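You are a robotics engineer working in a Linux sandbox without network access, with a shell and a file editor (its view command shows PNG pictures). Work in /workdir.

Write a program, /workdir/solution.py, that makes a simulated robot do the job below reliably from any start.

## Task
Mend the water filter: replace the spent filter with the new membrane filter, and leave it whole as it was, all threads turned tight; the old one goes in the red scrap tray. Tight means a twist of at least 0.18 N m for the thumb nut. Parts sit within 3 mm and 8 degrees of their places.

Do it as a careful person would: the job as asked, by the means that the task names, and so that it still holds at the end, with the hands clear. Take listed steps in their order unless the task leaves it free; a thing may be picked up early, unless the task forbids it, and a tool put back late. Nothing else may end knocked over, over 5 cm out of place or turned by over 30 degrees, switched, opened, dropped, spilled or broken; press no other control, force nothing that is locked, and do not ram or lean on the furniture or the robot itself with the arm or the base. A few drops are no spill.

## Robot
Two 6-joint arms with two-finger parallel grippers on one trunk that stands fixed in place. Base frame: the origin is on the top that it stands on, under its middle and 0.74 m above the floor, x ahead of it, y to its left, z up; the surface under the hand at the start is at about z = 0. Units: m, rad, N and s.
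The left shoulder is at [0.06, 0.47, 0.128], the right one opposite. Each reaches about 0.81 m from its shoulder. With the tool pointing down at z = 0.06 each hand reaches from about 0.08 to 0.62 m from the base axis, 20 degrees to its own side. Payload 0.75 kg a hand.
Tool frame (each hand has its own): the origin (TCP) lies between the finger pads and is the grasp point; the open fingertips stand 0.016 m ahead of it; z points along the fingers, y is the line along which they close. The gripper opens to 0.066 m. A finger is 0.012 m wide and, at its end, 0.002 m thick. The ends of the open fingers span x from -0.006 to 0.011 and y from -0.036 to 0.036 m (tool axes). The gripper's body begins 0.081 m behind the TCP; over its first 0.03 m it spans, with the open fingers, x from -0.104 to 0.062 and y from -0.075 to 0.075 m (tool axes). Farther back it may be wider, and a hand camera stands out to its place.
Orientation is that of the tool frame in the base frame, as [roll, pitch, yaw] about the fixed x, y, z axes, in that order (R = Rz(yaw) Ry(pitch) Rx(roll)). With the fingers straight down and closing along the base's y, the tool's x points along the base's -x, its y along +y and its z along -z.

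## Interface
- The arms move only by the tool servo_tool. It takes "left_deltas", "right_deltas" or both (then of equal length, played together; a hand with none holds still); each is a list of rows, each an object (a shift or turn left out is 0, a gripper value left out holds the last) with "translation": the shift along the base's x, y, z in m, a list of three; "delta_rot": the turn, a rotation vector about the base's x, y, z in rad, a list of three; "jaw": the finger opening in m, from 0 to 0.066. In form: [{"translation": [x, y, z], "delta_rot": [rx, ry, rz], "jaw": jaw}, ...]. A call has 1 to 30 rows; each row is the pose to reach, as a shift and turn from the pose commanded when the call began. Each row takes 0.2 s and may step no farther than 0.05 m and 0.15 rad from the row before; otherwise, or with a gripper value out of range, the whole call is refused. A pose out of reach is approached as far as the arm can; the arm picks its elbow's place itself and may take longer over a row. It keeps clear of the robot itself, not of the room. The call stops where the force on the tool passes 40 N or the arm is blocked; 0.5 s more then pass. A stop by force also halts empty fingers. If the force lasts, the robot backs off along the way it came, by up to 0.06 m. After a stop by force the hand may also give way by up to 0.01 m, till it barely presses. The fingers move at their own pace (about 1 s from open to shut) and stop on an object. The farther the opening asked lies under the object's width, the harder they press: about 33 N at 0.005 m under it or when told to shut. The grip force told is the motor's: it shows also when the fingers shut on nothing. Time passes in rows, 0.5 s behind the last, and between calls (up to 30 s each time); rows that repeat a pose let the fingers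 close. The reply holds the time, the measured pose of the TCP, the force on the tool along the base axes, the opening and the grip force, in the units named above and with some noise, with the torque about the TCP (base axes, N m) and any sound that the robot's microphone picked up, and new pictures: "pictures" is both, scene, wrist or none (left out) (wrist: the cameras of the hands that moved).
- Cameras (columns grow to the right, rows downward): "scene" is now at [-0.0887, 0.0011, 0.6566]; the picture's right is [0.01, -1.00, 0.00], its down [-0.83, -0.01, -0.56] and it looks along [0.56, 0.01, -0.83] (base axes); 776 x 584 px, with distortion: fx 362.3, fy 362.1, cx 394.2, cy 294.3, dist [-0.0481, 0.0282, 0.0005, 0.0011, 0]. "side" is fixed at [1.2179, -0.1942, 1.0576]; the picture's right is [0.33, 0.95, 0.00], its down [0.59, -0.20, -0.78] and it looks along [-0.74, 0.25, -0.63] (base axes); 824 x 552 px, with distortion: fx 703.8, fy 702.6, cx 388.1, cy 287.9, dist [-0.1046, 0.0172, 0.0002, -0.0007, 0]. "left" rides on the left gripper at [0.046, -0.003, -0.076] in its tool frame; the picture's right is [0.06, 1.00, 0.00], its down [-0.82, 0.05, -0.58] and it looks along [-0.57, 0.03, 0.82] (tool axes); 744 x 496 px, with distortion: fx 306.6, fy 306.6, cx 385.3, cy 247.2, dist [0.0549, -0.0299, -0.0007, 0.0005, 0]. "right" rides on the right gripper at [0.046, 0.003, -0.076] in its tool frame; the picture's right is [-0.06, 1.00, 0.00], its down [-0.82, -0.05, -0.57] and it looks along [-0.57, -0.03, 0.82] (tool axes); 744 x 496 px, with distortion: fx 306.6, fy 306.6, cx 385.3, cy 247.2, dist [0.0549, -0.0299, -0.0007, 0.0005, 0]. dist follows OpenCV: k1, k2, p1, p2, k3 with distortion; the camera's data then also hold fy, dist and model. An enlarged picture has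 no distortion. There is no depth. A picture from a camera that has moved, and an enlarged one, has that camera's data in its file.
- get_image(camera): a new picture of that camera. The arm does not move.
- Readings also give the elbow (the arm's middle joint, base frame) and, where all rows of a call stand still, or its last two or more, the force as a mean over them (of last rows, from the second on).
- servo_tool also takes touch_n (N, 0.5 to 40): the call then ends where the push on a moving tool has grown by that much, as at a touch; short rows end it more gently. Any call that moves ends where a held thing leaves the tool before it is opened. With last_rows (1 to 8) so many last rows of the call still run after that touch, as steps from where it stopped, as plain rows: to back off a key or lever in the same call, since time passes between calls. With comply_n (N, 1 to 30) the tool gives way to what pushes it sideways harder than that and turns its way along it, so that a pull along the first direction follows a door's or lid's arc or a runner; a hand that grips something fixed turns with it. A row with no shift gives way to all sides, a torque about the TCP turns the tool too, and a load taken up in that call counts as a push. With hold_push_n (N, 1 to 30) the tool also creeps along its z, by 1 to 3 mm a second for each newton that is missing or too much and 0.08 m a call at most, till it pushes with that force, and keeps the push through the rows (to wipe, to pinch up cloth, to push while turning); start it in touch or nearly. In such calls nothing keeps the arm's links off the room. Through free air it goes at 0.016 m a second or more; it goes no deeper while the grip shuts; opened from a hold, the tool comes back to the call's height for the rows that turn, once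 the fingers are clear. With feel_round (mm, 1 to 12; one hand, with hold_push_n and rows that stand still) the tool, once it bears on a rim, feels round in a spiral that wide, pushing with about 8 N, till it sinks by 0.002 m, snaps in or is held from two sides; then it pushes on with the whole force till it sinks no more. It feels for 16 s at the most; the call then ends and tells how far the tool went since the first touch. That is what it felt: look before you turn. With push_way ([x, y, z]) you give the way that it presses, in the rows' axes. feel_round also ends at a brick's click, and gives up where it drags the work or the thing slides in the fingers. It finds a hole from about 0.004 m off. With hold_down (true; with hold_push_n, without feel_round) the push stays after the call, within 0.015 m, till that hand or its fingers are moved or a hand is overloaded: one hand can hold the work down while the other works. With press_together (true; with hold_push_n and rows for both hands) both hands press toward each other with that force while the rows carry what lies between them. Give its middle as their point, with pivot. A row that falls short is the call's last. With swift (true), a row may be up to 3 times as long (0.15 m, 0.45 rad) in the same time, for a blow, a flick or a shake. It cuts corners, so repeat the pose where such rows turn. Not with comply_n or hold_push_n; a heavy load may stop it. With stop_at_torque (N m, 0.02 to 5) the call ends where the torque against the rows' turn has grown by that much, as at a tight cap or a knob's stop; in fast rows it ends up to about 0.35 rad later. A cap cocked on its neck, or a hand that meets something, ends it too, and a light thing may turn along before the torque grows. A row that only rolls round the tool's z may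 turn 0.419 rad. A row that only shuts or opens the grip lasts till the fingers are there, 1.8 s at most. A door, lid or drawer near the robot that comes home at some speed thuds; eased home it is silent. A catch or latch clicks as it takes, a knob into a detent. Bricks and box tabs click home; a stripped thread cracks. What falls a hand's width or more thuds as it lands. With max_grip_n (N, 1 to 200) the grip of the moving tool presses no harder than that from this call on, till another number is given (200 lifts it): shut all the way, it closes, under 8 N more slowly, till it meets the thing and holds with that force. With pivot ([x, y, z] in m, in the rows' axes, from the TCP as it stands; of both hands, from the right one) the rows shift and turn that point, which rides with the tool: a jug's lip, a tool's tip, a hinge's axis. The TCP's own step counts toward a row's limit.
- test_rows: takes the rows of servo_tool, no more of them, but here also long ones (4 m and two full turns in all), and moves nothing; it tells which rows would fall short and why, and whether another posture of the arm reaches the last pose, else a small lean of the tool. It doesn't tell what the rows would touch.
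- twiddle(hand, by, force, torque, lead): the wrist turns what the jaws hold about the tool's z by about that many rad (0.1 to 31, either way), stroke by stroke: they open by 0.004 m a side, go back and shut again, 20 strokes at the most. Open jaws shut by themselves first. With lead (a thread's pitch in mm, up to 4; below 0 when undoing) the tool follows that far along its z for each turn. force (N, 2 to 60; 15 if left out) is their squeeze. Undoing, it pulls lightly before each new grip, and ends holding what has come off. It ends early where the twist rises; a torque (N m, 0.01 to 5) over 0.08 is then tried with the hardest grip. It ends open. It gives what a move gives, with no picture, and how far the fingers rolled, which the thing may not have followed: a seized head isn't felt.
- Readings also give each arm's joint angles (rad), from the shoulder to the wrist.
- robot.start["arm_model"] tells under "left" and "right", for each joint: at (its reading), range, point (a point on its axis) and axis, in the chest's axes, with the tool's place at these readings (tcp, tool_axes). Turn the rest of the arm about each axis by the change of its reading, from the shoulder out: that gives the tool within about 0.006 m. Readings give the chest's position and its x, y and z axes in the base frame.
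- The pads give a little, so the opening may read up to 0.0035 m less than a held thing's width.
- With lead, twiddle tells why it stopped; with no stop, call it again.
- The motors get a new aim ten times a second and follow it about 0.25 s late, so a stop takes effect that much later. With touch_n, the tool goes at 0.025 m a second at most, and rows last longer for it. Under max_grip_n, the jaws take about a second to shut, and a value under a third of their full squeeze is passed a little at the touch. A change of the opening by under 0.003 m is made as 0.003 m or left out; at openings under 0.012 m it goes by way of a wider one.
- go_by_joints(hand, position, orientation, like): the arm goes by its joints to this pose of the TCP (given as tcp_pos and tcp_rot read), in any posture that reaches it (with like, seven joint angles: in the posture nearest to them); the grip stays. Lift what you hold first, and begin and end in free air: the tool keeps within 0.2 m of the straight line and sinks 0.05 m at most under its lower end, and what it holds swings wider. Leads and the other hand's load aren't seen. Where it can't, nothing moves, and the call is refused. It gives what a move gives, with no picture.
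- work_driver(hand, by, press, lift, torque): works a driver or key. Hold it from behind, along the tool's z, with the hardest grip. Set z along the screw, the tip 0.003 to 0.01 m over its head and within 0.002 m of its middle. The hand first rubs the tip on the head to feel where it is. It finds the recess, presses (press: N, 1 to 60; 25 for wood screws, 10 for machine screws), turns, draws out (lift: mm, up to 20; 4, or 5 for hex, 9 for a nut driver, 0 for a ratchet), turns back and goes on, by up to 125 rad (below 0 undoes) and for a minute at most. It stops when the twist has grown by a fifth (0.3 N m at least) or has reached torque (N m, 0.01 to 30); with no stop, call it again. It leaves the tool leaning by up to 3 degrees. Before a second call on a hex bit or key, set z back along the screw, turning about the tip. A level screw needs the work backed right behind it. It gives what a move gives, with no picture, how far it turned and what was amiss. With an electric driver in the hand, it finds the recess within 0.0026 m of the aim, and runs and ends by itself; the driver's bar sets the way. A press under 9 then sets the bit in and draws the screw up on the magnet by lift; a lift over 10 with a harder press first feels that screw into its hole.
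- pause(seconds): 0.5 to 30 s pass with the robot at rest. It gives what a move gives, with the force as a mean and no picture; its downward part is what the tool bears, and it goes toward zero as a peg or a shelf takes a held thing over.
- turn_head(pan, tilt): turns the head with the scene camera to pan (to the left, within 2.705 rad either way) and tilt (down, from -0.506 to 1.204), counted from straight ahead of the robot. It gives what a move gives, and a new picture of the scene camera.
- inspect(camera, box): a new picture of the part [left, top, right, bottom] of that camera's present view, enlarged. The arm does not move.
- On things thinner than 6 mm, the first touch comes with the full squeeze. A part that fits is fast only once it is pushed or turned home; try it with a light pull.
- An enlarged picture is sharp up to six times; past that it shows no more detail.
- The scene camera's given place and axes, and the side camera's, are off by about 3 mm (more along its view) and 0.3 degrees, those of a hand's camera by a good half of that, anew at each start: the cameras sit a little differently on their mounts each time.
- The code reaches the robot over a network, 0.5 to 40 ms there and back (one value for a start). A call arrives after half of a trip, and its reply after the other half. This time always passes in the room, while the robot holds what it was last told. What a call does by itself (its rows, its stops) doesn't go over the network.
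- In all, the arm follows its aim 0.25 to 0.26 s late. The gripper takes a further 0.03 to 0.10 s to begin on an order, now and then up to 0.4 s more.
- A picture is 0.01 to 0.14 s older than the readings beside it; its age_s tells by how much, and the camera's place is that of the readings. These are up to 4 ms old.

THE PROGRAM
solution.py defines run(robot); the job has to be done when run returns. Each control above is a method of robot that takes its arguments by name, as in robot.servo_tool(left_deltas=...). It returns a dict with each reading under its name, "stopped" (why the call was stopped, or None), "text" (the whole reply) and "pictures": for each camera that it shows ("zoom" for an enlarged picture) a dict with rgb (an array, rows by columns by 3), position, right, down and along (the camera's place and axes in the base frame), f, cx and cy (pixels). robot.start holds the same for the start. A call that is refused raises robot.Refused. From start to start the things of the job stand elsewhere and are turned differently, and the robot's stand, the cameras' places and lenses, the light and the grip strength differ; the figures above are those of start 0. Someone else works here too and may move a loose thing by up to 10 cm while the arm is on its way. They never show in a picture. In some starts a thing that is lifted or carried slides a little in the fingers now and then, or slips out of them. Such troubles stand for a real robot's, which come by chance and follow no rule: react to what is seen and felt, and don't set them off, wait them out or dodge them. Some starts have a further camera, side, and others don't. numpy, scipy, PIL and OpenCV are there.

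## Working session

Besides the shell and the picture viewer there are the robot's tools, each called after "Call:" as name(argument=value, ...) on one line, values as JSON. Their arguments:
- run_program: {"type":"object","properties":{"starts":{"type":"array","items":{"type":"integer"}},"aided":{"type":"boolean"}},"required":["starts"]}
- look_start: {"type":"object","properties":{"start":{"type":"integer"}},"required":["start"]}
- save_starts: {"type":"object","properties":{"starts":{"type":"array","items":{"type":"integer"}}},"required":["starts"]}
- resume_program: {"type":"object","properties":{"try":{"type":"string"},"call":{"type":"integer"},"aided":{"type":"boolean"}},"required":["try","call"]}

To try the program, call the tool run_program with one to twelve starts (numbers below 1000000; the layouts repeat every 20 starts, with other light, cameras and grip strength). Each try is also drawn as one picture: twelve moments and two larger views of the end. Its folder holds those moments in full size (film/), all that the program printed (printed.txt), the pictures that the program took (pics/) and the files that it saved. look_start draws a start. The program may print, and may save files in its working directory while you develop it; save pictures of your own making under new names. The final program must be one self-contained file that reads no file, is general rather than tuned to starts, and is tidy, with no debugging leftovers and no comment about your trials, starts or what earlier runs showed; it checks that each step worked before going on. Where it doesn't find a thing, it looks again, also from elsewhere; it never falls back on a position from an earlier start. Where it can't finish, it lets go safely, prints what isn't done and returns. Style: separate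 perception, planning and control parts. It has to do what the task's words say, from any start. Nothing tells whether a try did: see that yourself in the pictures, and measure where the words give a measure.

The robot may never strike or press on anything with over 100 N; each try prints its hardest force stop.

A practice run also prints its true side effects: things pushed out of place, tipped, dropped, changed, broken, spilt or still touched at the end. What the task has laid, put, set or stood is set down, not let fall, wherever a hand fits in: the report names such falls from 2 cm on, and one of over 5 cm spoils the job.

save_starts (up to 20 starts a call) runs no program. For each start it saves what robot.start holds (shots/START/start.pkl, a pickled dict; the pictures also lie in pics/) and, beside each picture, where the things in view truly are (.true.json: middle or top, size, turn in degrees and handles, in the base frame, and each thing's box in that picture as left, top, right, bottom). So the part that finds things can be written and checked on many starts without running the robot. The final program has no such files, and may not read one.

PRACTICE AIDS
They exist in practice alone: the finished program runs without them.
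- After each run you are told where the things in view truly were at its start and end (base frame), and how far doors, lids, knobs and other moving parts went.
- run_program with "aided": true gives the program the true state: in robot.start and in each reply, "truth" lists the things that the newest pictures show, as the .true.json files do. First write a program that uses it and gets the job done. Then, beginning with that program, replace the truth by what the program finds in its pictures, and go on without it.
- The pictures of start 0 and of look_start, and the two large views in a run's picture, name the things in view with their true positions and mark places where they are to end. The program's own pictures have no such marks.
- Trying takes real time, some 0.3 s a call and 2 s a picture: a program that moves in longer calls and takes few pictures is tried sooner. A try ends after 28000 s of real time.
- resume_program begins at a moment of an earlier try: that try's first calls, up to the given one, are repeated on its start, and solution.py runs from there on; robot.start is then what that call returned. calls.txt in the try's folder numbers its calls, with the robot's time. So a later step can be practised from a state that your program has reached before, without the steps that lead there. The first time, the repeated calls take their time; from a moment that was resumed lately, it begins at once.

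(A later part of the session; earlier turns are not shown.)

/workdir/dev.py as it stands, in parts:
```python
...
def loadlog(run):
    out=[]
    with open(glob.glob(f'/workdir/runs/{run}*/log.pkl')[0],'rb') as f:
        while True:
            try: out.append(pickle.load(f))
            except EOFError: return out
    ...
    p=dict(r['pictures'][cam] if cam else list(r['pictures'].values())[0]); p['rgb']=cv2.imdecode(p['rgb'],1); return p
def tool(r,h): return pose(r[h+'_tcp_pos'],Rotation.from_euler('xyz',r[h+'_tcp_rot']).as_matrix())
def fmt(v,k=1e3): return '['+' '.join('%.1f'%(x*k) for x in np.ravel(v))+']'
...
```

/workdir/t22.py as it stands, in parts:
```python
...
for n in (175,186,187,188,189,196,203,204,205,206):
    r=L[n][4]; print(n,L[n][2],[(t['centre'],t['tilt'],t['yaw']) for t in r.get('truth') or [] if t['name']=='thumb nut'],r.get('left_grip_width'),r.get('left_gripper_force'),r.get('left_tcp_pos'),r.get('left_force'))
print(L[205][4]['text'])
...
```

```bash
cd /workdir && awk '/===== 8/,0' runs/008_start5/trace.txt | cut -c1-200 | grep -v "grip (0, 12\|grip (0.045"
```

```text
#297 t416 ===== 8 put the clamp bar back
#298 t423 r go [-118.6 -31.2 74.6] miss [-0.5 -0.3 -0.9][0.1 -0.0 -0.2] q [ 1.25  0.35  1.61  0.04  1.07 -0.29] lean 5
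#299 t423 r look True 0.93/811 corr [0.1 -0.5 0.3][0.2 0.0 0.0] | clamp bar err[0.3 -0.3 -0.5] z9.0 tilt 0.0/0 yaw -0.1/0 1.00/383;
#300 t424 r move [-120.4 -30.8 38.8] miss [-0.5 -0.8 -0.6][-0.1 0.0 -0.1]
#301 t424 r look True 0.95/778 corr [0.0 -0.1 0.2][0.0 0.0 0.0] | clamp bar err[0.3 -0.2 -0.5] z9.0 tilt 0.0/0 yaw -0.1/0 0.99/434;
#301 t424 r settle [-0.6 -0.7 -0.8][-0.2 -0.0 -0.1] -> [-0.6 -0.7 -0.8][-0.2 -0.0 -0.1]
#302 t426 r move [-121.0 -31.1 29.3] miss [-0.7 -0.4 -0.6][-0.1 -0.0 -0.1]
#303 t427 r settle [-0.7 -0.4 -0.6][-0.1 -0.0 -0.1] -> [0.0 -0.3 -0.5][-0.1 -0.2 0.0]
#305 t429 r grip (0, 200.0) moved [-0.2 0.6 0.4][0.1 -0.1 -0.1] w 0.0377
#306 t431 r move [-122.5 -30.8 72.2] miss [0.6 0.2 2.4][0.3 -0.2 -0.1]
#307 t431 r look True 0.84/325 corr [0.0 -0.2 0.2][0.0 -0.0 -0.0] | clamp bar err[0.4 -0.6 0.4] z51.9 tilt 0.6/0 yaw -0.0/0 0.98/423; hold [-0.1 0.1 -0.0][-0.3 -0.1 0.1]
#308 t435 r go [-0.7 3.2 223.9] miss [0.7 -0.7 2.7][0.5 -0.3 -0.2] q [ 1.05  0.68  0.55  0.05  1.81 -0.47] lean 5
#309 t435 r look True 0.99/253 corr [-0.1 0.0 -0.4][0.0 0.0 -0.0] | clamp bar err[0.0 0.7 0.4] z202.8 tilt 0.4/0 yaw 0.4/0 0.95/410; hold [-0.1 0.0 0.1][-0.1 -0.1 0.0]
#310 t437 r move [-0.9 3.2 199.2] miss [0.9 -0.7 -0.0][-0.1 0.2 -0.2]
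#311 t437 r look True 0.93/261 corr [-0.2 0.1 0.2][0.1 0.0 0.0] | clamp bar err[-0.2 0.9 0.4] z178.9 tilt 0.3/0 yaw 0.3/0 0.89/385; hold [-0.1 0.0 -0.1][-0.0 -0.0 0.1]
#316 t442 r settle [1.0 -0.8 -0.4][-0.1 0.2 -0.1] -> [0.4 -0.7 -2.6][-0.3 0.4 -0.1]
#317 t443 r push -3.0 moved [0.0 0.5 -5.0][-0.5 0.3 -0.0] [-0.5 3.6 196.7] F [-3.5 -4.1  0.9] w 0.0377
#318 t444 r push -3.0 moved [-0.6 -0.8 -9.4][-1.2 0.7 0.0] [-1.1 2.8 187.2] F [ -6.8 -10.1  -6.1] w 0.0377
#319 t445 r move [-1.1 3.2 176.7] miss [1.2 -0.7 2.6][-0.0 -0.4 -0.2]
#320 t446 r push -3.0 moved [0.3 0.4 -5.1][-0.3 0.2 -0.1] [-0.8 3.6 171.5] F [1.9 4.3 4.9] w 0.0377
#321 t447 r push -3.0 moved [-0.3 -0.1 -2.4][-0.2 0.1 0.0] [-1.1 3.5 169.1] F [ 1.6  4.1 10.5] w 0.0377
#322 t448 r push -3.0 moved [0.0 -0.0 0.0][-0.0 -0.0 0.0] [-1.1 3.5 169.1] F [ -8.6 -14.6   0.4] w 0.0377
#324 t450 r grip (0.0531,) moved [-0.1 -0.0 0.2][0.0 -0.0 0.0] w 0.0536
#325 t451 r move [-1.4 3.3 216.7] miss [0.2 0.2 -2.4][-0.5 0.3 0.1]
#326 t451 r look True 0.88/649 corr [0.2 -0.0 -0.1][0.0 0.0 0.0] | clamp bar err[-0.7 -0.1 0.3] z148.8 tilt 0.8/0 yaw 0.1/0 0.90/198;
#327 t452 checkpoint 9
#327 t452 ===== 9 screw the right thumb nut on
#328 t459 r go [27.9 -408.7 64.8] miss [0.8 -1.4 0.7][0.0 -0.1 -0.0] q [ 0.19 -0.08  2.24  0.01  0.95  0.23] lean 0
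#329 t459 r look True 0.78/148 corr [-0.0 -0.1 -0.0][-0.0 -0.0 0.0] | right thumb nut:- 0.78/46;
#330 t460 r move [27.8 -409.3 37.7] miss [0.9 -0.5 -0.7][0.1 -0.1 0.1]
#331 t460 r look True 0.79/132 corr [-0.0 0.1 0.2][0.0 0.0 0.0] | right thumb nut:- 0.80/60;
#331 t460 r settle [1.3 -0.6 -0.9][0.1 -0.1 0.1] -> [1.3 -0.6 -0.9][0.1 -0.1 0.1]
#332 t462 r move [29.1 -409.7 20.6] miss [-0.0 -0.1 -0.1][0.0 -0.1 0.1]
#332 t462 r settle [-0.0 -0.1 -0.1][0.0 -0.1 0.1] -> [-0.0 -0.1 -0.1][0.0 -0.1 0.1]
#334 t464 r grip (0, 200.0) moved [-0.1 0.3 0.1][-0.0 0.0 -0.0] w 0.0281
#335 t466 r move [28.9 -409.4 64.8] miss [0.1 -0.0 0.8][0.1 -0.1 0.1]
#336 t469 r go [-29.1 -149.7 227.1] miss [-0.1 -0.3 -0.5][-0.2 -0.1 -0.3] q [0.95 0.09 1.46 0.02 1.56 0.98] lean 0
#337 t469 r look True 0.84/565 corr [-0.1 0.2 -0.0][0.0 -0.1 -0.0] | right stud:- 0.00/0; right thumb nut err[0.5 -0.4 -0.4] z206.1 tilt 0.3/0 0.81/50; hold [-0.3 0.0 0.4][-0.1 0.1 -0.0]
#338 t471 r go [0.5 -149.3 215.9] miss [-0.1 -0.7 1.1][0.2 -0.0 -0.0] q [0.89 0.15 1.42 0.01 1.55 0.93] lean 0
#339 t473 r roll -2.90 at -2.888 moved [-0.6 -0.7 0.7] [-0.2 -150.0 216.6] Tz 0.02 w 0.0281
#340 t473 r look True 0.85/545 corr [-0.1 0.3 0.5][-0.1 -0.0 -0.0] | right thumb nut err[-0.6 -0.4 0.3] z195.8 tilt 0.3/1 0.78/50; hold [-0.6 0.1 0.7][-0.1 0.4 -0.0]
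#341 t475 r move [1.9 -149.7 199.4] miss [-0.4 0.2 0.0][0.1 0.1 -0.3]
#342 t475 r look True 0.87/569 corr [-0.2 0.1 -0.0][-0.0 -0.0 -0.0] | right thumb nut err[-0.5 -0.8 -0.7] z177.8 tilt 0.3/0 0.79/54; hold [-0.6 0.1 0.9][-0.1 0.5 -0.0]
#342 t475 r settle [-0.1 0.0 0.2][0.1 0.3 -0.0] -> [-0.1 0.0 0.2][0.1 0.3 -0.0]
#343 t476 r push -3.0 moved [0.3 0.0 -2.3][-0.2 0.1 -0.0] [1.6 -149.3 197.1] F [-2.7 -2.5  4.3] w 0.0281
#344 t477 r push -3.0 moved [-0.2 0.1 -0.3][0.0 0.2 -0.0] [1.4 -149.3 196.7] F [-0.6  0.8  9.1] w 0.0281
#347 t484 r roll 2.90 at 2.887 moved [-0.5 0.1 -5.3] [0.8 -148.9 191.7] Tz 0.03 w 0.0285
#350 t490 r roll -2.90 at -2.896 moved [-0.4 -0.2 0.8] [0.9 -148.6 192.4] Tz -0.05 w 0.0455
#351 t490 r look True 0.74/566 corr [-0.3 0.1 0.5][-0.0 0.0 -0.1] | right thumb nut err[0.9 -0.1 5.6] z170.1 tilt 0.0/0 0.27/24;
#354 t493 r settle [0.2 -1.4 -2.4][0.8 -1.0 -0.0] -> [-0.3 0.9 0.4][1.1 -0.7 -0.3]
#359 t503 r roll 2.90 at 2.883 moved [0.3 -0.1 -2.5] [-0.3 -149.3 187.8] Tz 0.05 w 0.0285
#362 t509 r roll -2.90 at -2.894 moved [0.4 0.7 -0.4] [0.3 -148.6 187.4] Tz -0.02 w 0.0455
#363 t509 r look True 0.79/596 corr [0.0 0.0 0.7][0.0 -0.0 -0.1] | right thumb nut err[1.2 0.2 2.1] z165.6 tilt 0.0/0 0.72/64;
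#364 t510 r settle [0.2 -1.2 -2.0][0.8 -0.8 0.0] -> [-0.1 -0.9 -1.0][0.4 -0.3 -0.0]
#369 t518 r roll 2.90 at 2.886 moved [-0.4 0.1 -2.1] [-0.3 -148.6 184.6] Tz 0.0 w 0.0285
#372 t524 r roll -2.90 at -2.889 moved [-0.3 -0.3 -1.2] [-0.2 -148.5 183.0] Tz -0.01 w 0.0455
#373 t524 r look True 0.77/584 corr [-0.1 0.1 0.4][-0.1 0.0 -0.2] | right thumb nut err[0.9 0.1 0.9] z163.4 tilt 0.0/0 0.68/60;
#374 t525 r settle [0.2 -1.5 0.5][0.4 -0.1 0.0] -> [-0.1 -0.3 -1.3][0.5 0.1 -0.2]
#379 t534 r roll 2.90 at 2.889 moved [0.6 -0.1 -1.8] [-1.2 -150.1 181.2] Tz 0.08 w 0.0285
#382 t539 r roll -2.90 at -2.883 moved [-0.0 0.2 -0.8] [-1.1 -150.2 180.4] Tz -0.03 w 0.0455
#383 t539 r look True 0.78/586 corr [-0.2 -0.0 0.3][-0.1 0.0 -0.2] | right thumb nut err[0.7 -0.1 0.4] z161.9 tilt 0.0/0 0.68/61;
#384 t540 r settle [0.6 0.3 1.7][0.7 0.1 0.0] -> [-0.1 0.0 -0.2][0.4 0.4 -0.4]
#389 t549 r roll 2.90 at 2.886 moved [0.5 0.2 -1.9] [-1.3 -149.7 180.1] Tz 0.08 w 0.0285
#392 t554 r roll -2.90 at -2.886 moved [-0.0 -0.3 -0.1] [-1.1 -150.2 180.0] Tz -0.02 w 0.0455
#393 t554 r look True 0.79/602 corr [-0.4 0.1 0.0][-0.1 0.0 -0.1] | right thumb nut err[0.3 -0.2 -0.0] z160.5 tilt 0.0/0 0.71/63;
#393 t554 r settle [0.1 0.2 1.0][0.5 0.4 -0.0] -> [0.1 0.2 1.0][0.5 0.4 -0.0]
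#398 t563 r roll 2.90 at 2.884 moved [0.2 -0.1 -1.9] [-1.6 -150.0 178.0] Tz 0.1 w 0.0285
#401 t568 r roll -2.90 at -2.883 moved [0.4 0.2 -0.2] [-1.0 -149.9 177.9] Tz 0.01 w 0.0455
#402 t568 r look True 0.81/608 corr [-0.4 0.1 0.1][-0.1 -0.0 -0.1] | right thumb nut err[0.2 -0.2 -0.3] z159.2 tilt 0.0/0 0.77/67;
#403 t569 r settle [-0.4 -0.1 1.7][0.7 0.6 -0.0] -> [-0.8 0.3 -0.4][0.0 0.4 0.1]
#408 t578 r roll 2.90 at 2.887 moved [0.3 0.1 -1.7] [-1.4 -149.2 178.2] Tz 0.03 w 0.0285
#411 t583 r roll -2.90 at -2.886 moved [0.1 1.0 -0.8] [-1.3 -148.4 177.5] Tz 0.03 w 0.0455
#412 t583 r look True 0.78/601 corr [-0.5 0.3 0.1][-0.1 0.0 -0.2] | right thumb nut err[0.2 -0.2 -0.5] z158.0 tilt 0.0/0 0.68/58;
#415 t586 r settle [0.0 -1.9 0.9][-0.3 0.5 -0.0] -> [-0.1 -0.7 -0.1][-0.3 0.7 -0.4]
#420 t595 r roll 2.90 at 2.889 moved [0.3 -0.0 -3.8] [-1.4 -149.2 174.5] Tz 0.14 w 0.0292
#423 t600 r roll -2.90 at -2.888 moved [-1.3 -0.4 -0.7] [-2.8 -149.7 173.9] Tz 0.05 w 0.0451
#424 t600 r look True 0.73/547 corr [-0.2 0.2 0.2][-0.0 0.0 0.0] | right thumb nut err[0.6 -0.5 -3.4] z154.1 tilt 0.0/0 0.20/13;
#426 t602 r settle [1.2 -0.4 0.5][0.1 0.3 -0.0] -> [0.7 0.0 -0.6][-0.2 0.6 -0.4]
#431 t612      !! servo_tool stopped in row 16 (right hand): the held thing left the tool; the commanded pose is now the measured one None
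#431 t612 r roll 2.90 at 2.870 moved [2.3 8.6 -0.6] [-0.9 -142.0 174.5] Tz -0.02 w 0.0
#434 t615 checkpoint 10
#434 t615 ===== 10 tighten the right thumb nut
#435 t619 r roll -2.90 at -2.842 moved [-3.8 -6.8 11.7] [-7.8 -148.3 186.7] Tz -0.59 w 0.0462
#436 t619 r look True 0.52/404 corr [-0.0 0.2 0.0][-0.1 0.1 -0.1] | right thumb nut err[-32.7 11.5 -7.9] z153.6 tilt 0.0/6 0.00/0;
#437 t621 r move [-11.2 -147.6 185.6] miss [9.2 -2.4 -11.5][-1.3 0.2 -0.1]
#438 t621 r look True 0.53/406 corr [0.1 -0.1 0.3][-0.0 0.0 0.1] | right thumb nut err[-28.7 11.5 -6.9] z153.6 tilt 0.0/5 0.00/0;
#439 t622 r move [-9.2 -147.6 186.4] miss [7.2 -2.4 -12.3][-1.4 0.0 0.5]
#440 t622 r look True 0.53/405 corr [0.1 0.1 0.0][0.0 -0.0 0.0] | right thumb nut err[-30.4 11.5 -6.9] z153.6 tilt 0.0/5 0.00/0;
#441 t624 r move [-7.5 -148.1 185.9] miss [5.6 -1.9 -11.8][-1.4 0.8 -0.3]
#442 t624 r look True 0.51/389 corr [-0.2 -0.1 0.3][-0.0 0.0 0.0] | right thumb nut err[-31.9 11.4 -7.9] z153.6 tilt 0.0/6 0.00/0;
#443 t625 r move [-5.2 -148.3 186.3] miss [3.5 -1.7 -12.2][-1.1 1.2 -0.5]
#445 t627 r grip (0, 200.0) moved [0.3 -1.8 -6.6][-1.0 0.2 0.8] w 0.0
#445 t627 Traceback (most recent call last):
  File "solution.py", line 1891, in dev_run
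    try: step(*args)
         ~~~~^^^^^^^
  File "solution.py", line 1780, in tighten_nut
    hand.close_on(nut)
    ~~~~~~~~~~~~~^^^^^
  File "solution.py", line 1862, in g
    r=f(s,*a,**k); after(s,a,k,r,pre); return r
  File "solution.py", line 1498, in close_on
    self.check()
    ~~~~~~~~~~^^
  File "solution.py", line 1462, in check
    raise Missing(part, "is not in the fingers")
<run_path>.Missing: the right thumb nut is not in the fingers
```

```bash
cd /workdir && grep -l twiddle runs/*/calls.txt; grep -h twiddle runs/*/calls.txt | head -20; ls runs/008_start4; sed -n 370,385p runs/008_start4/calls.txt | cut -c1-200
```

```text
runs/005_start0/calls.txt
runs/005_start1/calls.txt
runs/005_start4/calls.txt
53 57.7 s twiddle
44 107.1 s twiddle
46 159.1 s twiddle
48 225.4 s twiddle
52 108.0 s twiddle
54 180.2 s twiddle
56 182.9 s twiddle
calls.txt
film
film.png
log.pkl
looks.pkl
pics
printed.txt
solution.py
trace.txt
370 505.6 s servo_tool
371 506.7 s servo_tool
372 507.8 s servo_tool
373 508.5 s servo_tool
374 509.7 s servo_tool
375 513.6 s servo_tool
376 514.3 s servo_tool
377 515.2 s servo_tool
378 518.0 s servo_tool
379 518.0 s get_image
380 519.1 s servo_tool
381 520.0 s servo_tool
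382 520.9 s servo_tool
383 521.8 s servo_tool
384 522.8 s servo_tool
385 522.8 s get_image
```

```bash
cd /workdir && cat t16.py plot.py relook.py | head -150; awk '/===== 8/,0' runs/008_start11/trace.txt | cut -c1-200 | head -70
```

```text
from dev import *
import sys
def series(run):
    L=loadlog(run); st=L[0][4]
    chest=pose(st['chest position'],np.array(st['chest axes']).T)
    K={h:Chain(st['arm_model'][h],chest,g) for h,g in SIDES.items()}
    q={h:np.array(st[h+'_joint angles'])[JOINTS] for h in K}; aim={h:None for h in K}
    def meas(r,h):
        T=tool(r,h); j=np.array(r[h+'_joint angles'])[JOINTS]
        t,s=K[h].forward(j); w=np.r_[1,1,1,.15,.15,.15]; s=s[:,:6]*w[:,None]
        return j+np.linalg.solve(s.T@s+.05**2*np.eye(6),s.T@(difference(T,t)*w))
    out=[]
    for n,tag,name,kw,r in L[1:]:
        if name=='go_by_joints':
            h=kw['hand']; aim[h]=K[h].solve(pose(kw['position'],Rotation.from_euler('xyz',kw['orientation']).as_matrix()),q[h]); q[h]=meas(r,h)
        if name=='servo_tool':
            h='left' if kw.get('left_deltas') else 'right'
            T0=K[h].forward(aim[h])[0]; a=aim[h]; aims=[a]
            for row in kw[h+'_deltas']:
                a=K[h].solve(nudged(T0,np.r_[row['translation'],row['delta_rot']]),a); aims.append(a)
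            new=meas(r,h)
            out.append(dict(n=n,h=h,aims=np.array(aims),q0=q[h],q1=new,lever=K[h].forward(new)[1][2,:6],w=r[h+'_grip_width'],tau=K[h].forward(new)[1][:,:6].T@np.r_[r[h+'_force'],r[h+'_torque']],J=K[h].forward(new)[1][:,:6],raw=np.array(r[h+'_joint angles'])[JOINTS],F=r[h+'_force'],kw=kw,stopped=r.get('stopped')))
            q[h]=new; aim[h]=new if r.get('stopped') else a
    return out
if __name__=='__main__':
    for d in series(sys.argv[1])[:int(sys.argv[2])]:
        a=d['aims'][-1]; lag=a-d['q1']-Lag.SAG*d['lever']
        print('%3d %s rows %2d w%.3f'%(d['n'],d['h'][0],len(d['aims'])-1,d['w']),'daim',fmt((a-d['aims'][0])[:5]).ljust(36),'dq',fmt((d['q1']-d['q0'])[:5]).ljust(36),'lag',fmt(lag[:5]).ljust(30),'lev %.2f %.2f'%tuple(d['lever'][1:3]))
import numpy as np, cv2
def panel(series,xr,yr,title='',size=(300,220),xt=None,yt=None):
    im=np.full((size[1],size[0],3),255,np.uint8)
    P=lambda x,y:(int((x-xr[0])/(xr[1]-xr[0])*size[0]),int(size[1]-(y-yr[0])/(yr[1]-yr[0])*size[1]))
    for x in (xt if xt is not None else np.linspace(*xr,5)):
        cv2.line(im,P(x,yr[0]),P(x,yr[1]),(220,220,220)); cv2.putText(im,'%g'%x,(P(x,0)[0]+2,size[1]-3),0,.35,(0,0,0))
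    for y in (yt if yt is not None else np.linspace(*yr,5)):
        cv2.line(im,P(xr[0],y),P(xr[1],y),(220,220,220)); cv2.putText(im,'%g'%y,(2,P(0,y)[1]-2),0,.35,(0,0,0))
    for X,Y,C,mk in series:
        C=[C]*len(X) if isinstance(C,tuple) else [tuple(int(v) for v in cv2.applyColorMap(np.uint8([[np.clip(c,0,1)*255]]),cv2.COLORMAP_JET)[0,0][::-1]) for c in C]
        for k,(x,y,c) in enumerate(zip(X,Y,C)):
            if mk=='o': cv2.circle(im,P(x,y),2,c,-1)
            elif mk=='x': cv2.drawMarker(im,P(x,y),c,cv2.MARKER_TILTED_CROSS,6)
            elif k: cv2.line(im,P(X[k-1],Y[k-1]),P(x,y),c)
    cv2.putText(im,title,(30,12),0,.4,(0,0,0)); cv2.rectangle(im,(0,0),(size[0]-1,size[1]-1),(0,0,0))
    return im
"""relook.py RUN N [N...]: redo the logged looks with the present code and draw them"""
import sys,os,pickle,glob
import numpy as np
from PIL import Image
np.set_printoptions(precision=2,suppress=True,linewidth=200)
src=''.join(open(f'/workdir/src/{f}.py').read() for f in 'a_geom b_kit c_vision d_scene e_arm f_plan g_hand h_job z_dev'.split())
exec(compile(src,'src','exec'))
D={}; exec(open('/workdir/dev.py').read(),D); loadlog,pic,tile=D['loadlog'],D['pic'],D['tile']
D.update({k:v for k,v in globals().items() if k in('Outline','cast','apply','inverse')}); draw=D['draw']
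class Fake:
    Refused=Exception
    def __init__(s,L):
        s.start=dict(L[0][4]); s.start['pictures']={c:pic(L[0][4],c) for c in L[0][4]['pictures']}
def looks(run):
    out={}
    with open(glob.glob(f'/workdir/runs/{run}*/looks.pkl')[0],'rb') as f:
        while True:
            try: l=pickle.load(f); out[l[0]]=l
            except EOFError: return out
def setup(run):
    L=loadlog(run); number=run.split('start')[1].split('_')[0]
    F=Fake(L)
    if 'arm_model' not in F.start or F.start['clock']>0.5: F.start=pickle.load(open(f'/workdir/ck/{number}.start','rb'))
    return {l[0]:l for l in L},looks(run),F
def prepare(ctx,n):
    L,K,F=ctx; _,side,names,st=K[n]; job=Job(F); restore(job,st); h=job.hands[side]
    return job,h,View(pic(L[n][4])),[p for p in job.scene.parts if p.name in names]
if __name__=='__main__':
    ctx=setup(sys.argv[1]); ims=[]
    for n in map(int,sys.argv[2:]):
        job,h,view,parts=prepare(ctx,n); pre=h.arm.pose
        ok=h.locate(view,parts); print(n,ok,fpose(difference(h.arm.pose,pre)),[(b.name,)+agreement(h.outlines,[b]) for b in job.scene.bodies() if agreement(h.outlines,[b])[1]])
        ims.append(draw(view,job.scene.bodies()+[h.fingers],scale=1))
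    tile(ims,min(2,len(ims)),'/workdir/v/relook.png')
#283 t406 ===== 8 put the clamp bar back
#284 t413 r go [-119.6 -39.6 74.3] miss [1.1 1.7 -0.8][-0.4 -0.0 -0.6] q [ 1.34  0.33  1.64  0.06  1.16 -0.18] lean 0
#285 t413 r look True 0.84/715 corr [0.8 -0.3 -1.2][-0.2 0.0 -0.3] | clamp bar err[-0.1 -0.6 -0.5] z9.0 tilt 0.0/0 yaw -0.5/0 0.99/401;
#286 t415 r move [-121.2 -38.4 38.5] miss [0.4 -0.3 -0.4][0.0 -0.1 -0.2]
#287 t415 r look True 0.86/690 corr [0.7 -0.0 -0.2][-0.0 -0.0 -0.1] | clamp bar err[-0.0 0.1 -0.5] z9.0 tilt 0.0/0 yaw -0.4/0 0.93/437;
#287 t415 r settle [-0.2 0.4 -0.2][0.1 -0.1 -0.0] -> [-0.2 0.4 -0.2][0.1 -0.1 -0.0]
#288 t416 r move [-121.5 -38.0 29.4] miss [-0.0 -0.1 -0.9][-0.0 -0.1 -0.0]
#288 t416 r settle [-0.0 -0.1 -0.9][-0.0 -0.1 -0.0] -> [-0.0 -0.1 -0.9][-0.0 -0.1 -0.0]
#290 t419 r grip (0, 200.0) moved [-0.1 0.1 0.0][0.0 -0.2 -0.1] w 0.0377
#291 t420 r move [-120.7 -39.3 70.2] miss [-1.0 1.5 4.2][0.7 0.1 0.3]
#292 t420 r look True 0.70/252 corr [0.1 -0.2 -0.3][-0.1 -0.0 -0.0] | clamp bar err[-0.1 -0.9 0.2] z49.7 tilt 0.6/1 yaw -0.8/-1 0.95/438; hold [-0.0 0.1 -0.2][-0.2 -0.2 0.0]
#293 t425 r go [-0.2 3.5 222.4] miss [0.2 -0.7 3.8][0.5 -0.4 -0.0] q [ 1.13  0.64  0.62  0.06  1.89 -0.39] lean 1
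#294 t425 r look True 0.97/254 corr [-0.2 0.0 -0.5][-0.0 0.0 -0.1] | clamp bar err[-0.0 -1.7 0.2] z201.6 tilt 0.9/1 yaw -0.4/0 0.93/429; hold [-0.0 0.1 -0.1][-0.5 -0.2 0.1]
#295 t426 r move [1.7 4.1 197.5] miss [-1.7 -1.3 1.3][0.1 -0.1 -0.1]
#296 t426 r look True 0.94/283 corr [-0.1 -0.0 -0.1][-0.0 0.0 -0.0] | clamp bar err[0.1 -1.0 -0.3] z177.2 tilt 0.2/1 yaw -0.3/0 0.89/412; hold [-0.1 0.1 -0.1][-0.6 -0.2 0.1]
#298 t428 r settle [-1.7 -1.3 1.3][0.2 -0.1 -0.0] -> [-0.3 -0.3 -0.7][-0.3 -0.1 -0.1]
#299 t429 r push -3.0 moved [0.2 0.4 -2.6][0.0 -0.0 0.0] [0.5 3.4 197.0] F [-1.6 -0.8  5.7] w 0.0377
#300 t430 r push -3.0 moved [0.0 0.0 0.0][0.1 -0.1 0.0] [0.5 3.4 197.0] F [ 7.  12.2 19.4] w 0.0377
#301 t431 r move [0.4 3.0 197.0] miss [-0.5 -0.2 1.8][-0.2 0.1 -0.1]
#302 t431 r look True 0.96/289 corr [-0.0 -0.1 -0.3][-0.0 0.0 -0.0] | clamp bar err[-0.1 -1.2 0.1] z176.6 tilt 0.1/1 yaw -0.3/0 0.89/410; hold [-0.0 0.1 -0.2][-0.7 -0.2 0.1]
#305 t434 r settle [-0.5 -0.1 1.9][-0.1 -0.0 -0.0] -> [-0.2 -0.4 1.0][-0.4 0.1 -0.1]
#306 t435 r push -3.0 moved [-0.0 0.1 -1.1][-0.1 0.0 0.0] [0.1 3.2 196.6] F [ -7.3 -17.5  -3. ] w 0.0377
#307 t437 r push -3.0 moved [0.0 0.1 0.0][-0.0 0.0 -0.0] [0.1 3.3 196.6] F [-2.7 -5.   6.1] w 0.0377
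#308 t438 r move [0.1 2.4 198.3] miss [0.8 0.4 0.4][0.3 -0.1 -0.0]
#309 t438 r look True 0.95/284 corr [-0.2 -0.0 -0.2][-0.0 0.1 -0.0] | clamp bar err[-0.7 -0.9 0.5] z177.9 tilt 0.4/1 yaw -0.3/0 0.90/416; hold [-0.0 0.2 -0.2][-0.7 -0.2 0.2]
#312 t440 r settle [1.1 0.6 0.6][0.3 -0.2 0.0] -> [-0.0 -0.3 1.1][-0.3 0.3 -0.0]
#313 t442 r push -3.0 moved [-0.2 -0.1 -0.9][-0.1 0.0 0.0] [0.6 3.0 196.7] F [ 0.6  3.7 12. ] w 0.0377
#314 t443 r push -3.0 moved [0.0 -0.0 0.0][0.0 -0.0 0.0] [0.6 2.9 196.7] F [-1.  -1.9  6.1] w 0.0377
#315 t444 r move [-0.2 2.9 197.0] miss [-0.9 -0.1 1.7][0.0 0.0 -0.0]
#316 t444 r look True 0.94/277 corr [0.2 0.0 -0.1][-0.0 -0.0 -0.0] | clamp bar err[-0.4 -1.2 0.4] z176.8 tilt 0.1/1 yaw -0.3/0 0.88/407; hold [-0.0 0.2 -0.3][-0.7 -0.2 0.2]
#317 t445 r settle [-1.2 -0.1 1.7][0.0 0.0 -0.0] -> [-0.0 0.5 0.2][-0.0 -0.2 -0.1]
#318 t446 r push -3.0 moved [-0.2 0.7 -5.2][-0.4 0.3 -0.1] [-1.3 2.9 193.3] F [-2.2 -4.2 -0.5] w 0.0377
#319 t447 r push -3.0 moved [-0.4 -0.1 -6.3][-0.6 0.3 0.0] [-1.6 2.9 187.0] F [-5.2 -8.5 -3.2] w 0.0377
#320 t448 r move [-0.9 2.6 177.1] miss [0.8 0.2 1.9][0.1 -0.2 0.0]
#321 t449 r push -3.0 moved [-0.2 0.5 -7.1][-0.7 0.3 0.0] [-1.2 3.1 170.1] F [-1.4 -3.9 -1.4] w 0.0377
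#322 t450 r push -3.0 moved [-0.1 0.4 -1.3][0.1 -0.0 0.0] [-1.2 3.5 168.8] F [ -3.9 -10.    1.4] w 0.0377
#323 t451 r push -3.0 moved [0.0 0.0 0.0][-0.0 0.0 0.0] [-1.2 3.5 168.8] F [ -6.8 -15.2   0. ] w 0.0377
#325 t453 r grip (0.0531,) moved [-0.0 -0.4 -1.6][0.0 -0.0 0.0] w 0.0536
#326 t454 r move [-1.1 2.2 215.4] miss [-0.1 0.9 -3.2][-0.5 0.2 0.2]
#327 t454 r look True 0.79/642 corr [-0.1 0.3 -0.2][-0.0 0.0 -0.1] | clamp bar err[-0.6 -1.4 0.0] z148.5 tilt 0.8/0 yaw -0.4/0 0.89/216;
#328 t456 checkpoint 9
#328 t456 ===== 9 screw the right thumb nut on
#329 t462 r go [23.1 -409.9 66.6] miss [0.3 0.5 -1.1][0.1 0.2 -0.2] q [ 0.2  -0.24  2.39  0.06  0.98  0.24] lean 0
#330 t462 r look True 0.74/136 corr [0.1 0.5 0.7][0.0 0.0 -0.0] | right thumb nut:- 0.79/48;
#331 t464 r move [23.2 -409.8 38.1] miss [0.1 0.4 -1.1][-0.0 0.2 -0.2]
#332 t464 r look True 0.84/133 corr [-0.0 -0.0 0.2][-0.0 0.0 -0.0] | right thumb nut:- 0.70/52;
#332 t464 r settle [0.3 0.8 -1.2][-0.0 0.2 -0.2] -> [0.3 0.8 -1.2][-0.0 0.2 -0.2]
#333 t465 r move [22.7 -409.8 21.3] miss [0.8 0.8 -0.8][-0.1 0.2 -0.0]
#337 t469 r settle [0.7 0.8 -0.8][-0.1 0.2 -0.0] -> [0.4 -0.4 -0.3][-0.3 0.3 0.2]
#339 t471 r grip (0, 200.0) moved [-0.0 0.7 0.1][0.2 -0.0 -0.1] w 0.0281
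#340 t473 r move [23.3 -408.2 65.5] miss [-0.2 0.2 0.5][0.0 0.1 0.0]
#341 t476 r go [-31.7 -149.7 226.7] miss [0.6 -0.4 0.3][0.1 -0.1 0.2] q [ 1.03 -0.01  1.58  0.06  1.56  1.09] lean 0
#342 t476 r look True 0.76/510 corr [0.4 0.3 -1.2][0.1 -0.1 -0.2] | right stud:- 0.00/0; right thumb nut err[-0.4 -1.0 -0.4] z204.1 tilt 0.0/0 0.58/32; hold [-0.1 0.0 0.4][-0.0 -0.0 -0.0]
#343 t478 r go [-2.1 -148.3 217.1] miss [0.5 -1.8 0.3][0.2 -0.1 -0.1] q [0.97 0.05 1.54 0.06 1.55 1.02] lean 0
#344 t480 r roll -2.90 at -2.888 moved [0.3 0.6 0.6] [-1.8 -147.7 217.7] Tz 0.0 w 0.0281
#345 t480 r look True 0.83/498 corr [-1.2 1.0 0.4][-0.2 -0.2 -1.9] | right thumb nut err[-1.0 -0.1 -0.4] z196.1 tilt 1.0/1 0.75/51; hold [-0.5 0.2 1.0][-0.0 0.1 -0.0]
#346 t482 r move [-2.1 -148.2 200.8] miss [0.6 -1.0 -0.9][-0.5 0.3 -0.4]
#347 t482 r look True 0.79/479 corr [0.7 -0.5 1.2][0.2 -0.0 1.0] | right thumb nut err[-0.6 -0.2 1.2] z179.7 tilt 1.1/1 0.73/45; hold [-0.7 0.2 1.3][-0.0 0.4 -0.0]
#348 t483 r settle [0.7 -0.4 -1.7][-0.9 0.5 0.0] -> [0.3 -0.3 0.5][-0.6 0.3 0.0]
#349 t484 r push -3.0 moved [0.1 0.1 -0.2][0.1 0.1 -0.0] [-1.5 -148.7 199.7] F [-1.  -1.8  9. ] w 0.0281
#351 t486 r grip (0, 12.0) moved [-0.1 0.3 0.3][0.1 0.1 0.0] w 0.0285
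#352 t490 r roll 2.90 at 2.886 moved [1.4 -0.6 -1.6] [-0.2 -149.0 198.4] Tz 0.02 w 0.0285
#354 t492 r grip (0.045200000000000004,) moved [0.2 0.4 0.2][0.1 -0.0 -0.2] w 0.0455
#355 t495 r roll -2.90 at -2.884 moved [0.0 0.9 0.3] [-0.0 -147.7 198.8] Tz -0.02 w 0.0455
#356 t495 r look True 0.67/513 corr [-0.6 1.0 0.1][-0.2 -0.1 -1.5] | right thumb nut err[-9.4 -5.4 12.6] z176.1 tilt 0.0/90 0.00/0;
#358 t497 r settle [-0.8 -3.2 -2.3][-0.1 -0.1 0.0] -> [-0.8 0.4 1.0][0.7 0.0 -0.2]
#360 t500 r grip (0, 12.0) moved [0.1 -0.4 -0.7][0.1 0.1 0.1] w 0.0252
#362 t502 r grip (0, 12.0) moved [0.3 0.2 0.1][0.1 -0.0 0.1] w 0.0248
#363 t505      !! servo_tool stopped in row 8 (right hand): the held thing left the tool; the commanded pose is now the measured one None
#363 t505 r roll 2.90 at -0.250 moved [3.8 -1.1 7.6] [4.2 -151.5 202.6] Tz -0.02 w 0.0
```

```bash
cd /workdir && export OMP_NUM_THREADS=1 && cat dev.py | head -40; python3 - <<'E'
from dev import *
for run in ('005_start0','005_start1','005_start4'):
    L=loadlog(run)
    for k,(n,tag,name,kw,r) in enumerate(L):
        if name=='twiddle':
            p=[l for l in L[:k] if 'clock' in l[4] and 'left_tcp_pos' in l[4]][-1][4]; h=kw['hand']
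            print(run,n,kw,'dt %.1f'%(r['clock']-p['clock']),np.array(r[h+'_tcp_pos'])-p[h+'_tcp_pos'],r[h+'_grip_width'],r.get('stopped'))
            print('    ',r['text'][:400].replace('\n',' | '))
E
```

```text
import pickle, json, glob, time, sys
import numpy as np, cv2
from PIL import Image
np.set_printoptions(precision=2,suppress=True,linewidth=200)
for f in ('a_geom','b_kit','c_vision','d_scene'): exec(open(f'/workdir/src/{f}.py').read())
def loadpic(base):
    base=base.replace('.png','')
    p=json.load(open(base+'.json')); p['rgb']=np.array(Image.open(base+'.png').convert('RGB')); return p
def assembled_old(rack=(0.32,-0.005,0)):
    K=pose(rack)
    B=[Body('kit',kit_solids(),K.copy()),Body('ring',ring_solids(),K.copy())]
    for i,m in enumerate(['white','blue','brown','green']):
        B.append(Body('f%d'%i,filter_solids(m),K@pose((0,(1.5-i)*d('pitch'),d('fil_z')))))
    B.append(Body('new',filter_solids('yellow'),K@pose((d('board_at'),d('ring_y'),d('board_z')))))
    B.append(Body('bar',bar_solids(),K@pose((0,0,d('bar_z')))))
    for s in(-1,1):
        B.append(Body('nut%d'%s,nut_solids(),K@pose((0,s*d('stud_y'),d('nut_z')))))
        B.append(Body('link%d'%s,link_solids(),K@pose((0,s*d('pitch'),d('link_z')))))
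    B.append(Body('tray',tray_solids(),K@pose((d('board_at'),d('tray_at'),d('board_z')))))
    return B
def draw(view,bodies,out=None,scale=2,crop=None,alledges=False,outline=None):
    im=view.rgb.astype(np.uint8)
    x0,y0,x1,y1=crop or (0,0,*view.size)
    im=cv2.resize(im[y0:y1,x0:x1],None,fx=scale,fy=scale,interpolation=cv2.INTER_CUBIC)
    def dot(p,c,r=1):
        q=((np.array(p)-(x0,y0)+0.5)*scale-0.5)
        if np.all(np.abs(q)<1e4): cv2.circle(im,tuple(int(round(v*16)) for v in q),int(r*16),c,-1,cv2.LINE_AA,4)
    if alledges:
        for b in bodies:
            eye=apply(inverse(b.place),view.place[:3,3])
            for s in b.solids:
                P=apply(inverse(view.place)@b.place,s.edges(eye)[0][::alledges])
                P=P[P[:,2]>0.4*norm(P)]
                if not len(P): continue
                dep,_,_=cast(view,bodies,unit(P))
                for p in view.project(P[dep>norm(P)-0.0006]): dot(p,(255,0,255),0.6)
    else:
        o=outline
        if o is None: o=Outline(view,bodies); o.search(4)
        miss,w=o.match(0.8); off=o.offsets()
005_start0 53 {'hand': 'right', 'by': -12, 'force': 30, 'lead': -1.5} dt 15.6 [-0. -0.  0.] 0.028 the grip shut on nothing
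     clock: 57.7 | left_tcp_pos: [0.2645, 0.2475, 0.285] | left_tcp_rot: [-3.128, 0.007, 3.136] | left_force: [-1.2, 1.6, -0.8] | left_mean force: [-0.81, 0.97, -0.83] | left_torque: [-0.04, -0.04, 0.02] | left_grip_width: 0.066 | left_gripper_force: 0.1 | left_joint angles: [0.824, -0.183, 0.0, 1.583, 0.005, 1.728, 0.819] | left_elbow: [0.0629, 0.467, 0.4339] | right_tcp_pos: [0.3223, -0.1502, 0.1746] | right_tcp_rot: [-3.
005_start1 44 {'hand': 'right', 'by': -12, 'force': 30, 'lead': -1.5} dt 70.7 [-0.  0.  0.] 0.0657 None
     clock: 107.1 | left_tcp_pos: [0.2192, 0.2492, 0.2855] | left_tcp_rot: [-3.131, 0.005, 3.142] | left_force: [-0.4, -0.2, -0.2] | left_mean force: [0.01, -0.06, -0.1] | left_torque: [-0.02, 0.0, -0.01] | left_grip_width: 0.066 | left_gripper_force: 0.1 | left_joint angles: [0.944, -0.279, 0.0, 1.676, 0.002, 1.735, 0.944] | left_elbow: [0.0452, 0.491, 0.4331] | right_tcp_pos: [0.2756, -0.1611, 0.175] | right_tcp_rot: [-3.
005_start1 46 {'hand': 'right', 'by': -12, 'force': 30, 'lead': -1.5} dt 52.0 [0. 0. 0.] 0.0446 None
     clock: 159.1 | left_tcp_pos: [0.2192, 0.2491, 0.2854] | left_tcp_rot: [-3.131, 0.005, 3.142] | left_force: [-0.1, 0.4, -0.1] | left_mean force: [0.08, 0.01, 0.13] | left_torque: [0.02, 0.01, -0.01] | left_grip_width: 0.066 | left_gripper_force: 0.1 | left_joint angles: [0.944, -0.279, 0.0, 1.676, 0.002, 1.735, 0.944] | left_elbow: [0.0452, 0.491, 0.4331] | right_tcp_pos: [0.2756, -0.1609, 0.1772] | right_tcp_rot: [3.07
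005_start1 48 {'hand': 'right', 'by': -12, 'force': 30, 'lead': -1.5} dt 66.3 [0. 0. 0.] 0.066 None
     clock: 225.4 | left_tcp_pos: [0.2193, 0.2491, 0.2854] | left_tcp_rot: [-3.133, 0.005, 3.142] | left_force: [0.5, -0.2, 1.0] | left_mean force: [-0.07, 0.08, 0.02] | left_torque: [-0.02, -0.06, -0.02] | left_grip_width: 0.066 | left_gripper_force: 0.1 | left_joint angles: [0.944, -0.279, 0.0, 1.676, 0.002, 1.735, 0.944] | left_elbow: [0.0452, 0.491, 0.4331] | right_tcp_pos: [0.2757, -0.1608, 0.1801] | right_tcp_rot: [3.
005_start4 52 {'hand': 'right', 'by': -12, 'force': 30, 'lead': -1.5} dt 66.9 [-0.  0.  0.] 0.0658 None
     clock: 108.0 | left_tcp_pos: [0.2697, 0.1994, 0.2853] | left_tcp_rot: [-3.131, -0.003, -3.14] | left_force: [-0.1, -0.3, 0.5] | left_mean force: [0.07, -0.16, 0.23] | left_torque: [0.0, -0.01, 0.03] | left_grip_width: 0.066 | left_gripper_force: 0.1 | left_joint angles: [0.906, -0.045, 0.0, 1.431, 0.009, 1.749, 0.909] | left_elbow: [0.0879, 0.4341, 0.4301] | right_tcp_pos: [0.3209, -0.2035, 0.1785] | right_tcp_rot: [3.
005_start4 54 {'hand': 'right', 'by': -12, 'force': 30, 'lead': -1.5} dt 72.2 [0.   0.   0.03] 0.0658 the force on the tool changed by as much as was asked; the commanded pose is now the measured one
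     clock: 180.2 | left_tcp_pos: [0.2697, 0.1994, 0.2854] | left_tcp_rot: [-3.131, -0.003, -3.14] | left_force: [-1.1, 0.3, 0.4] | left_torque: [0.0, 0.02, 0.03] | left_grip_width: 0.066 | left_gripper_force: 0.1 | left_joint angles: [0.906, -0.045, 0.0, 1.431, 0.009, 1.749, 0.909] | left_elbow: [0.0879, 0.4341, 0.4301] | right_tcp_pos: [0.3231, -0.2029, 0.211] | right_tcp_rot: [-3.091, 0.038, -2.794] | right_force: [-5.2,
005_start4 56 {'hand': 'right', 'by': -12, 'force': 30, 'lead': -1.5} dt 2.7 [0. 0. 0.] 0.0 the jaws are shut, and hold nothing
     clock: 182.9 | left_tcp_pos: [0.2697, 0.1994, 0.2854] | left_tcp_rot: [-3.131, -0.003, -3.14] | left_force: [-0.3, -0.2, 0.5] | left_mean force: [0.28, -0.07, -0.14] | left_torque: [0.0, 0.0, 0.0] | left_grip_width: 0.066 | left_gripper_force: 0.0 | left_joint angles: [0.906, -0.045, 0.0, 1.431, 0.009, 1.749, 0.909] | left_elbow: [0.0879, 0.4341, 0.4301] | right_tcp_pos: [0.3233, -0.2028, 0.2115] | right_tcp_rot: [-3.0
```

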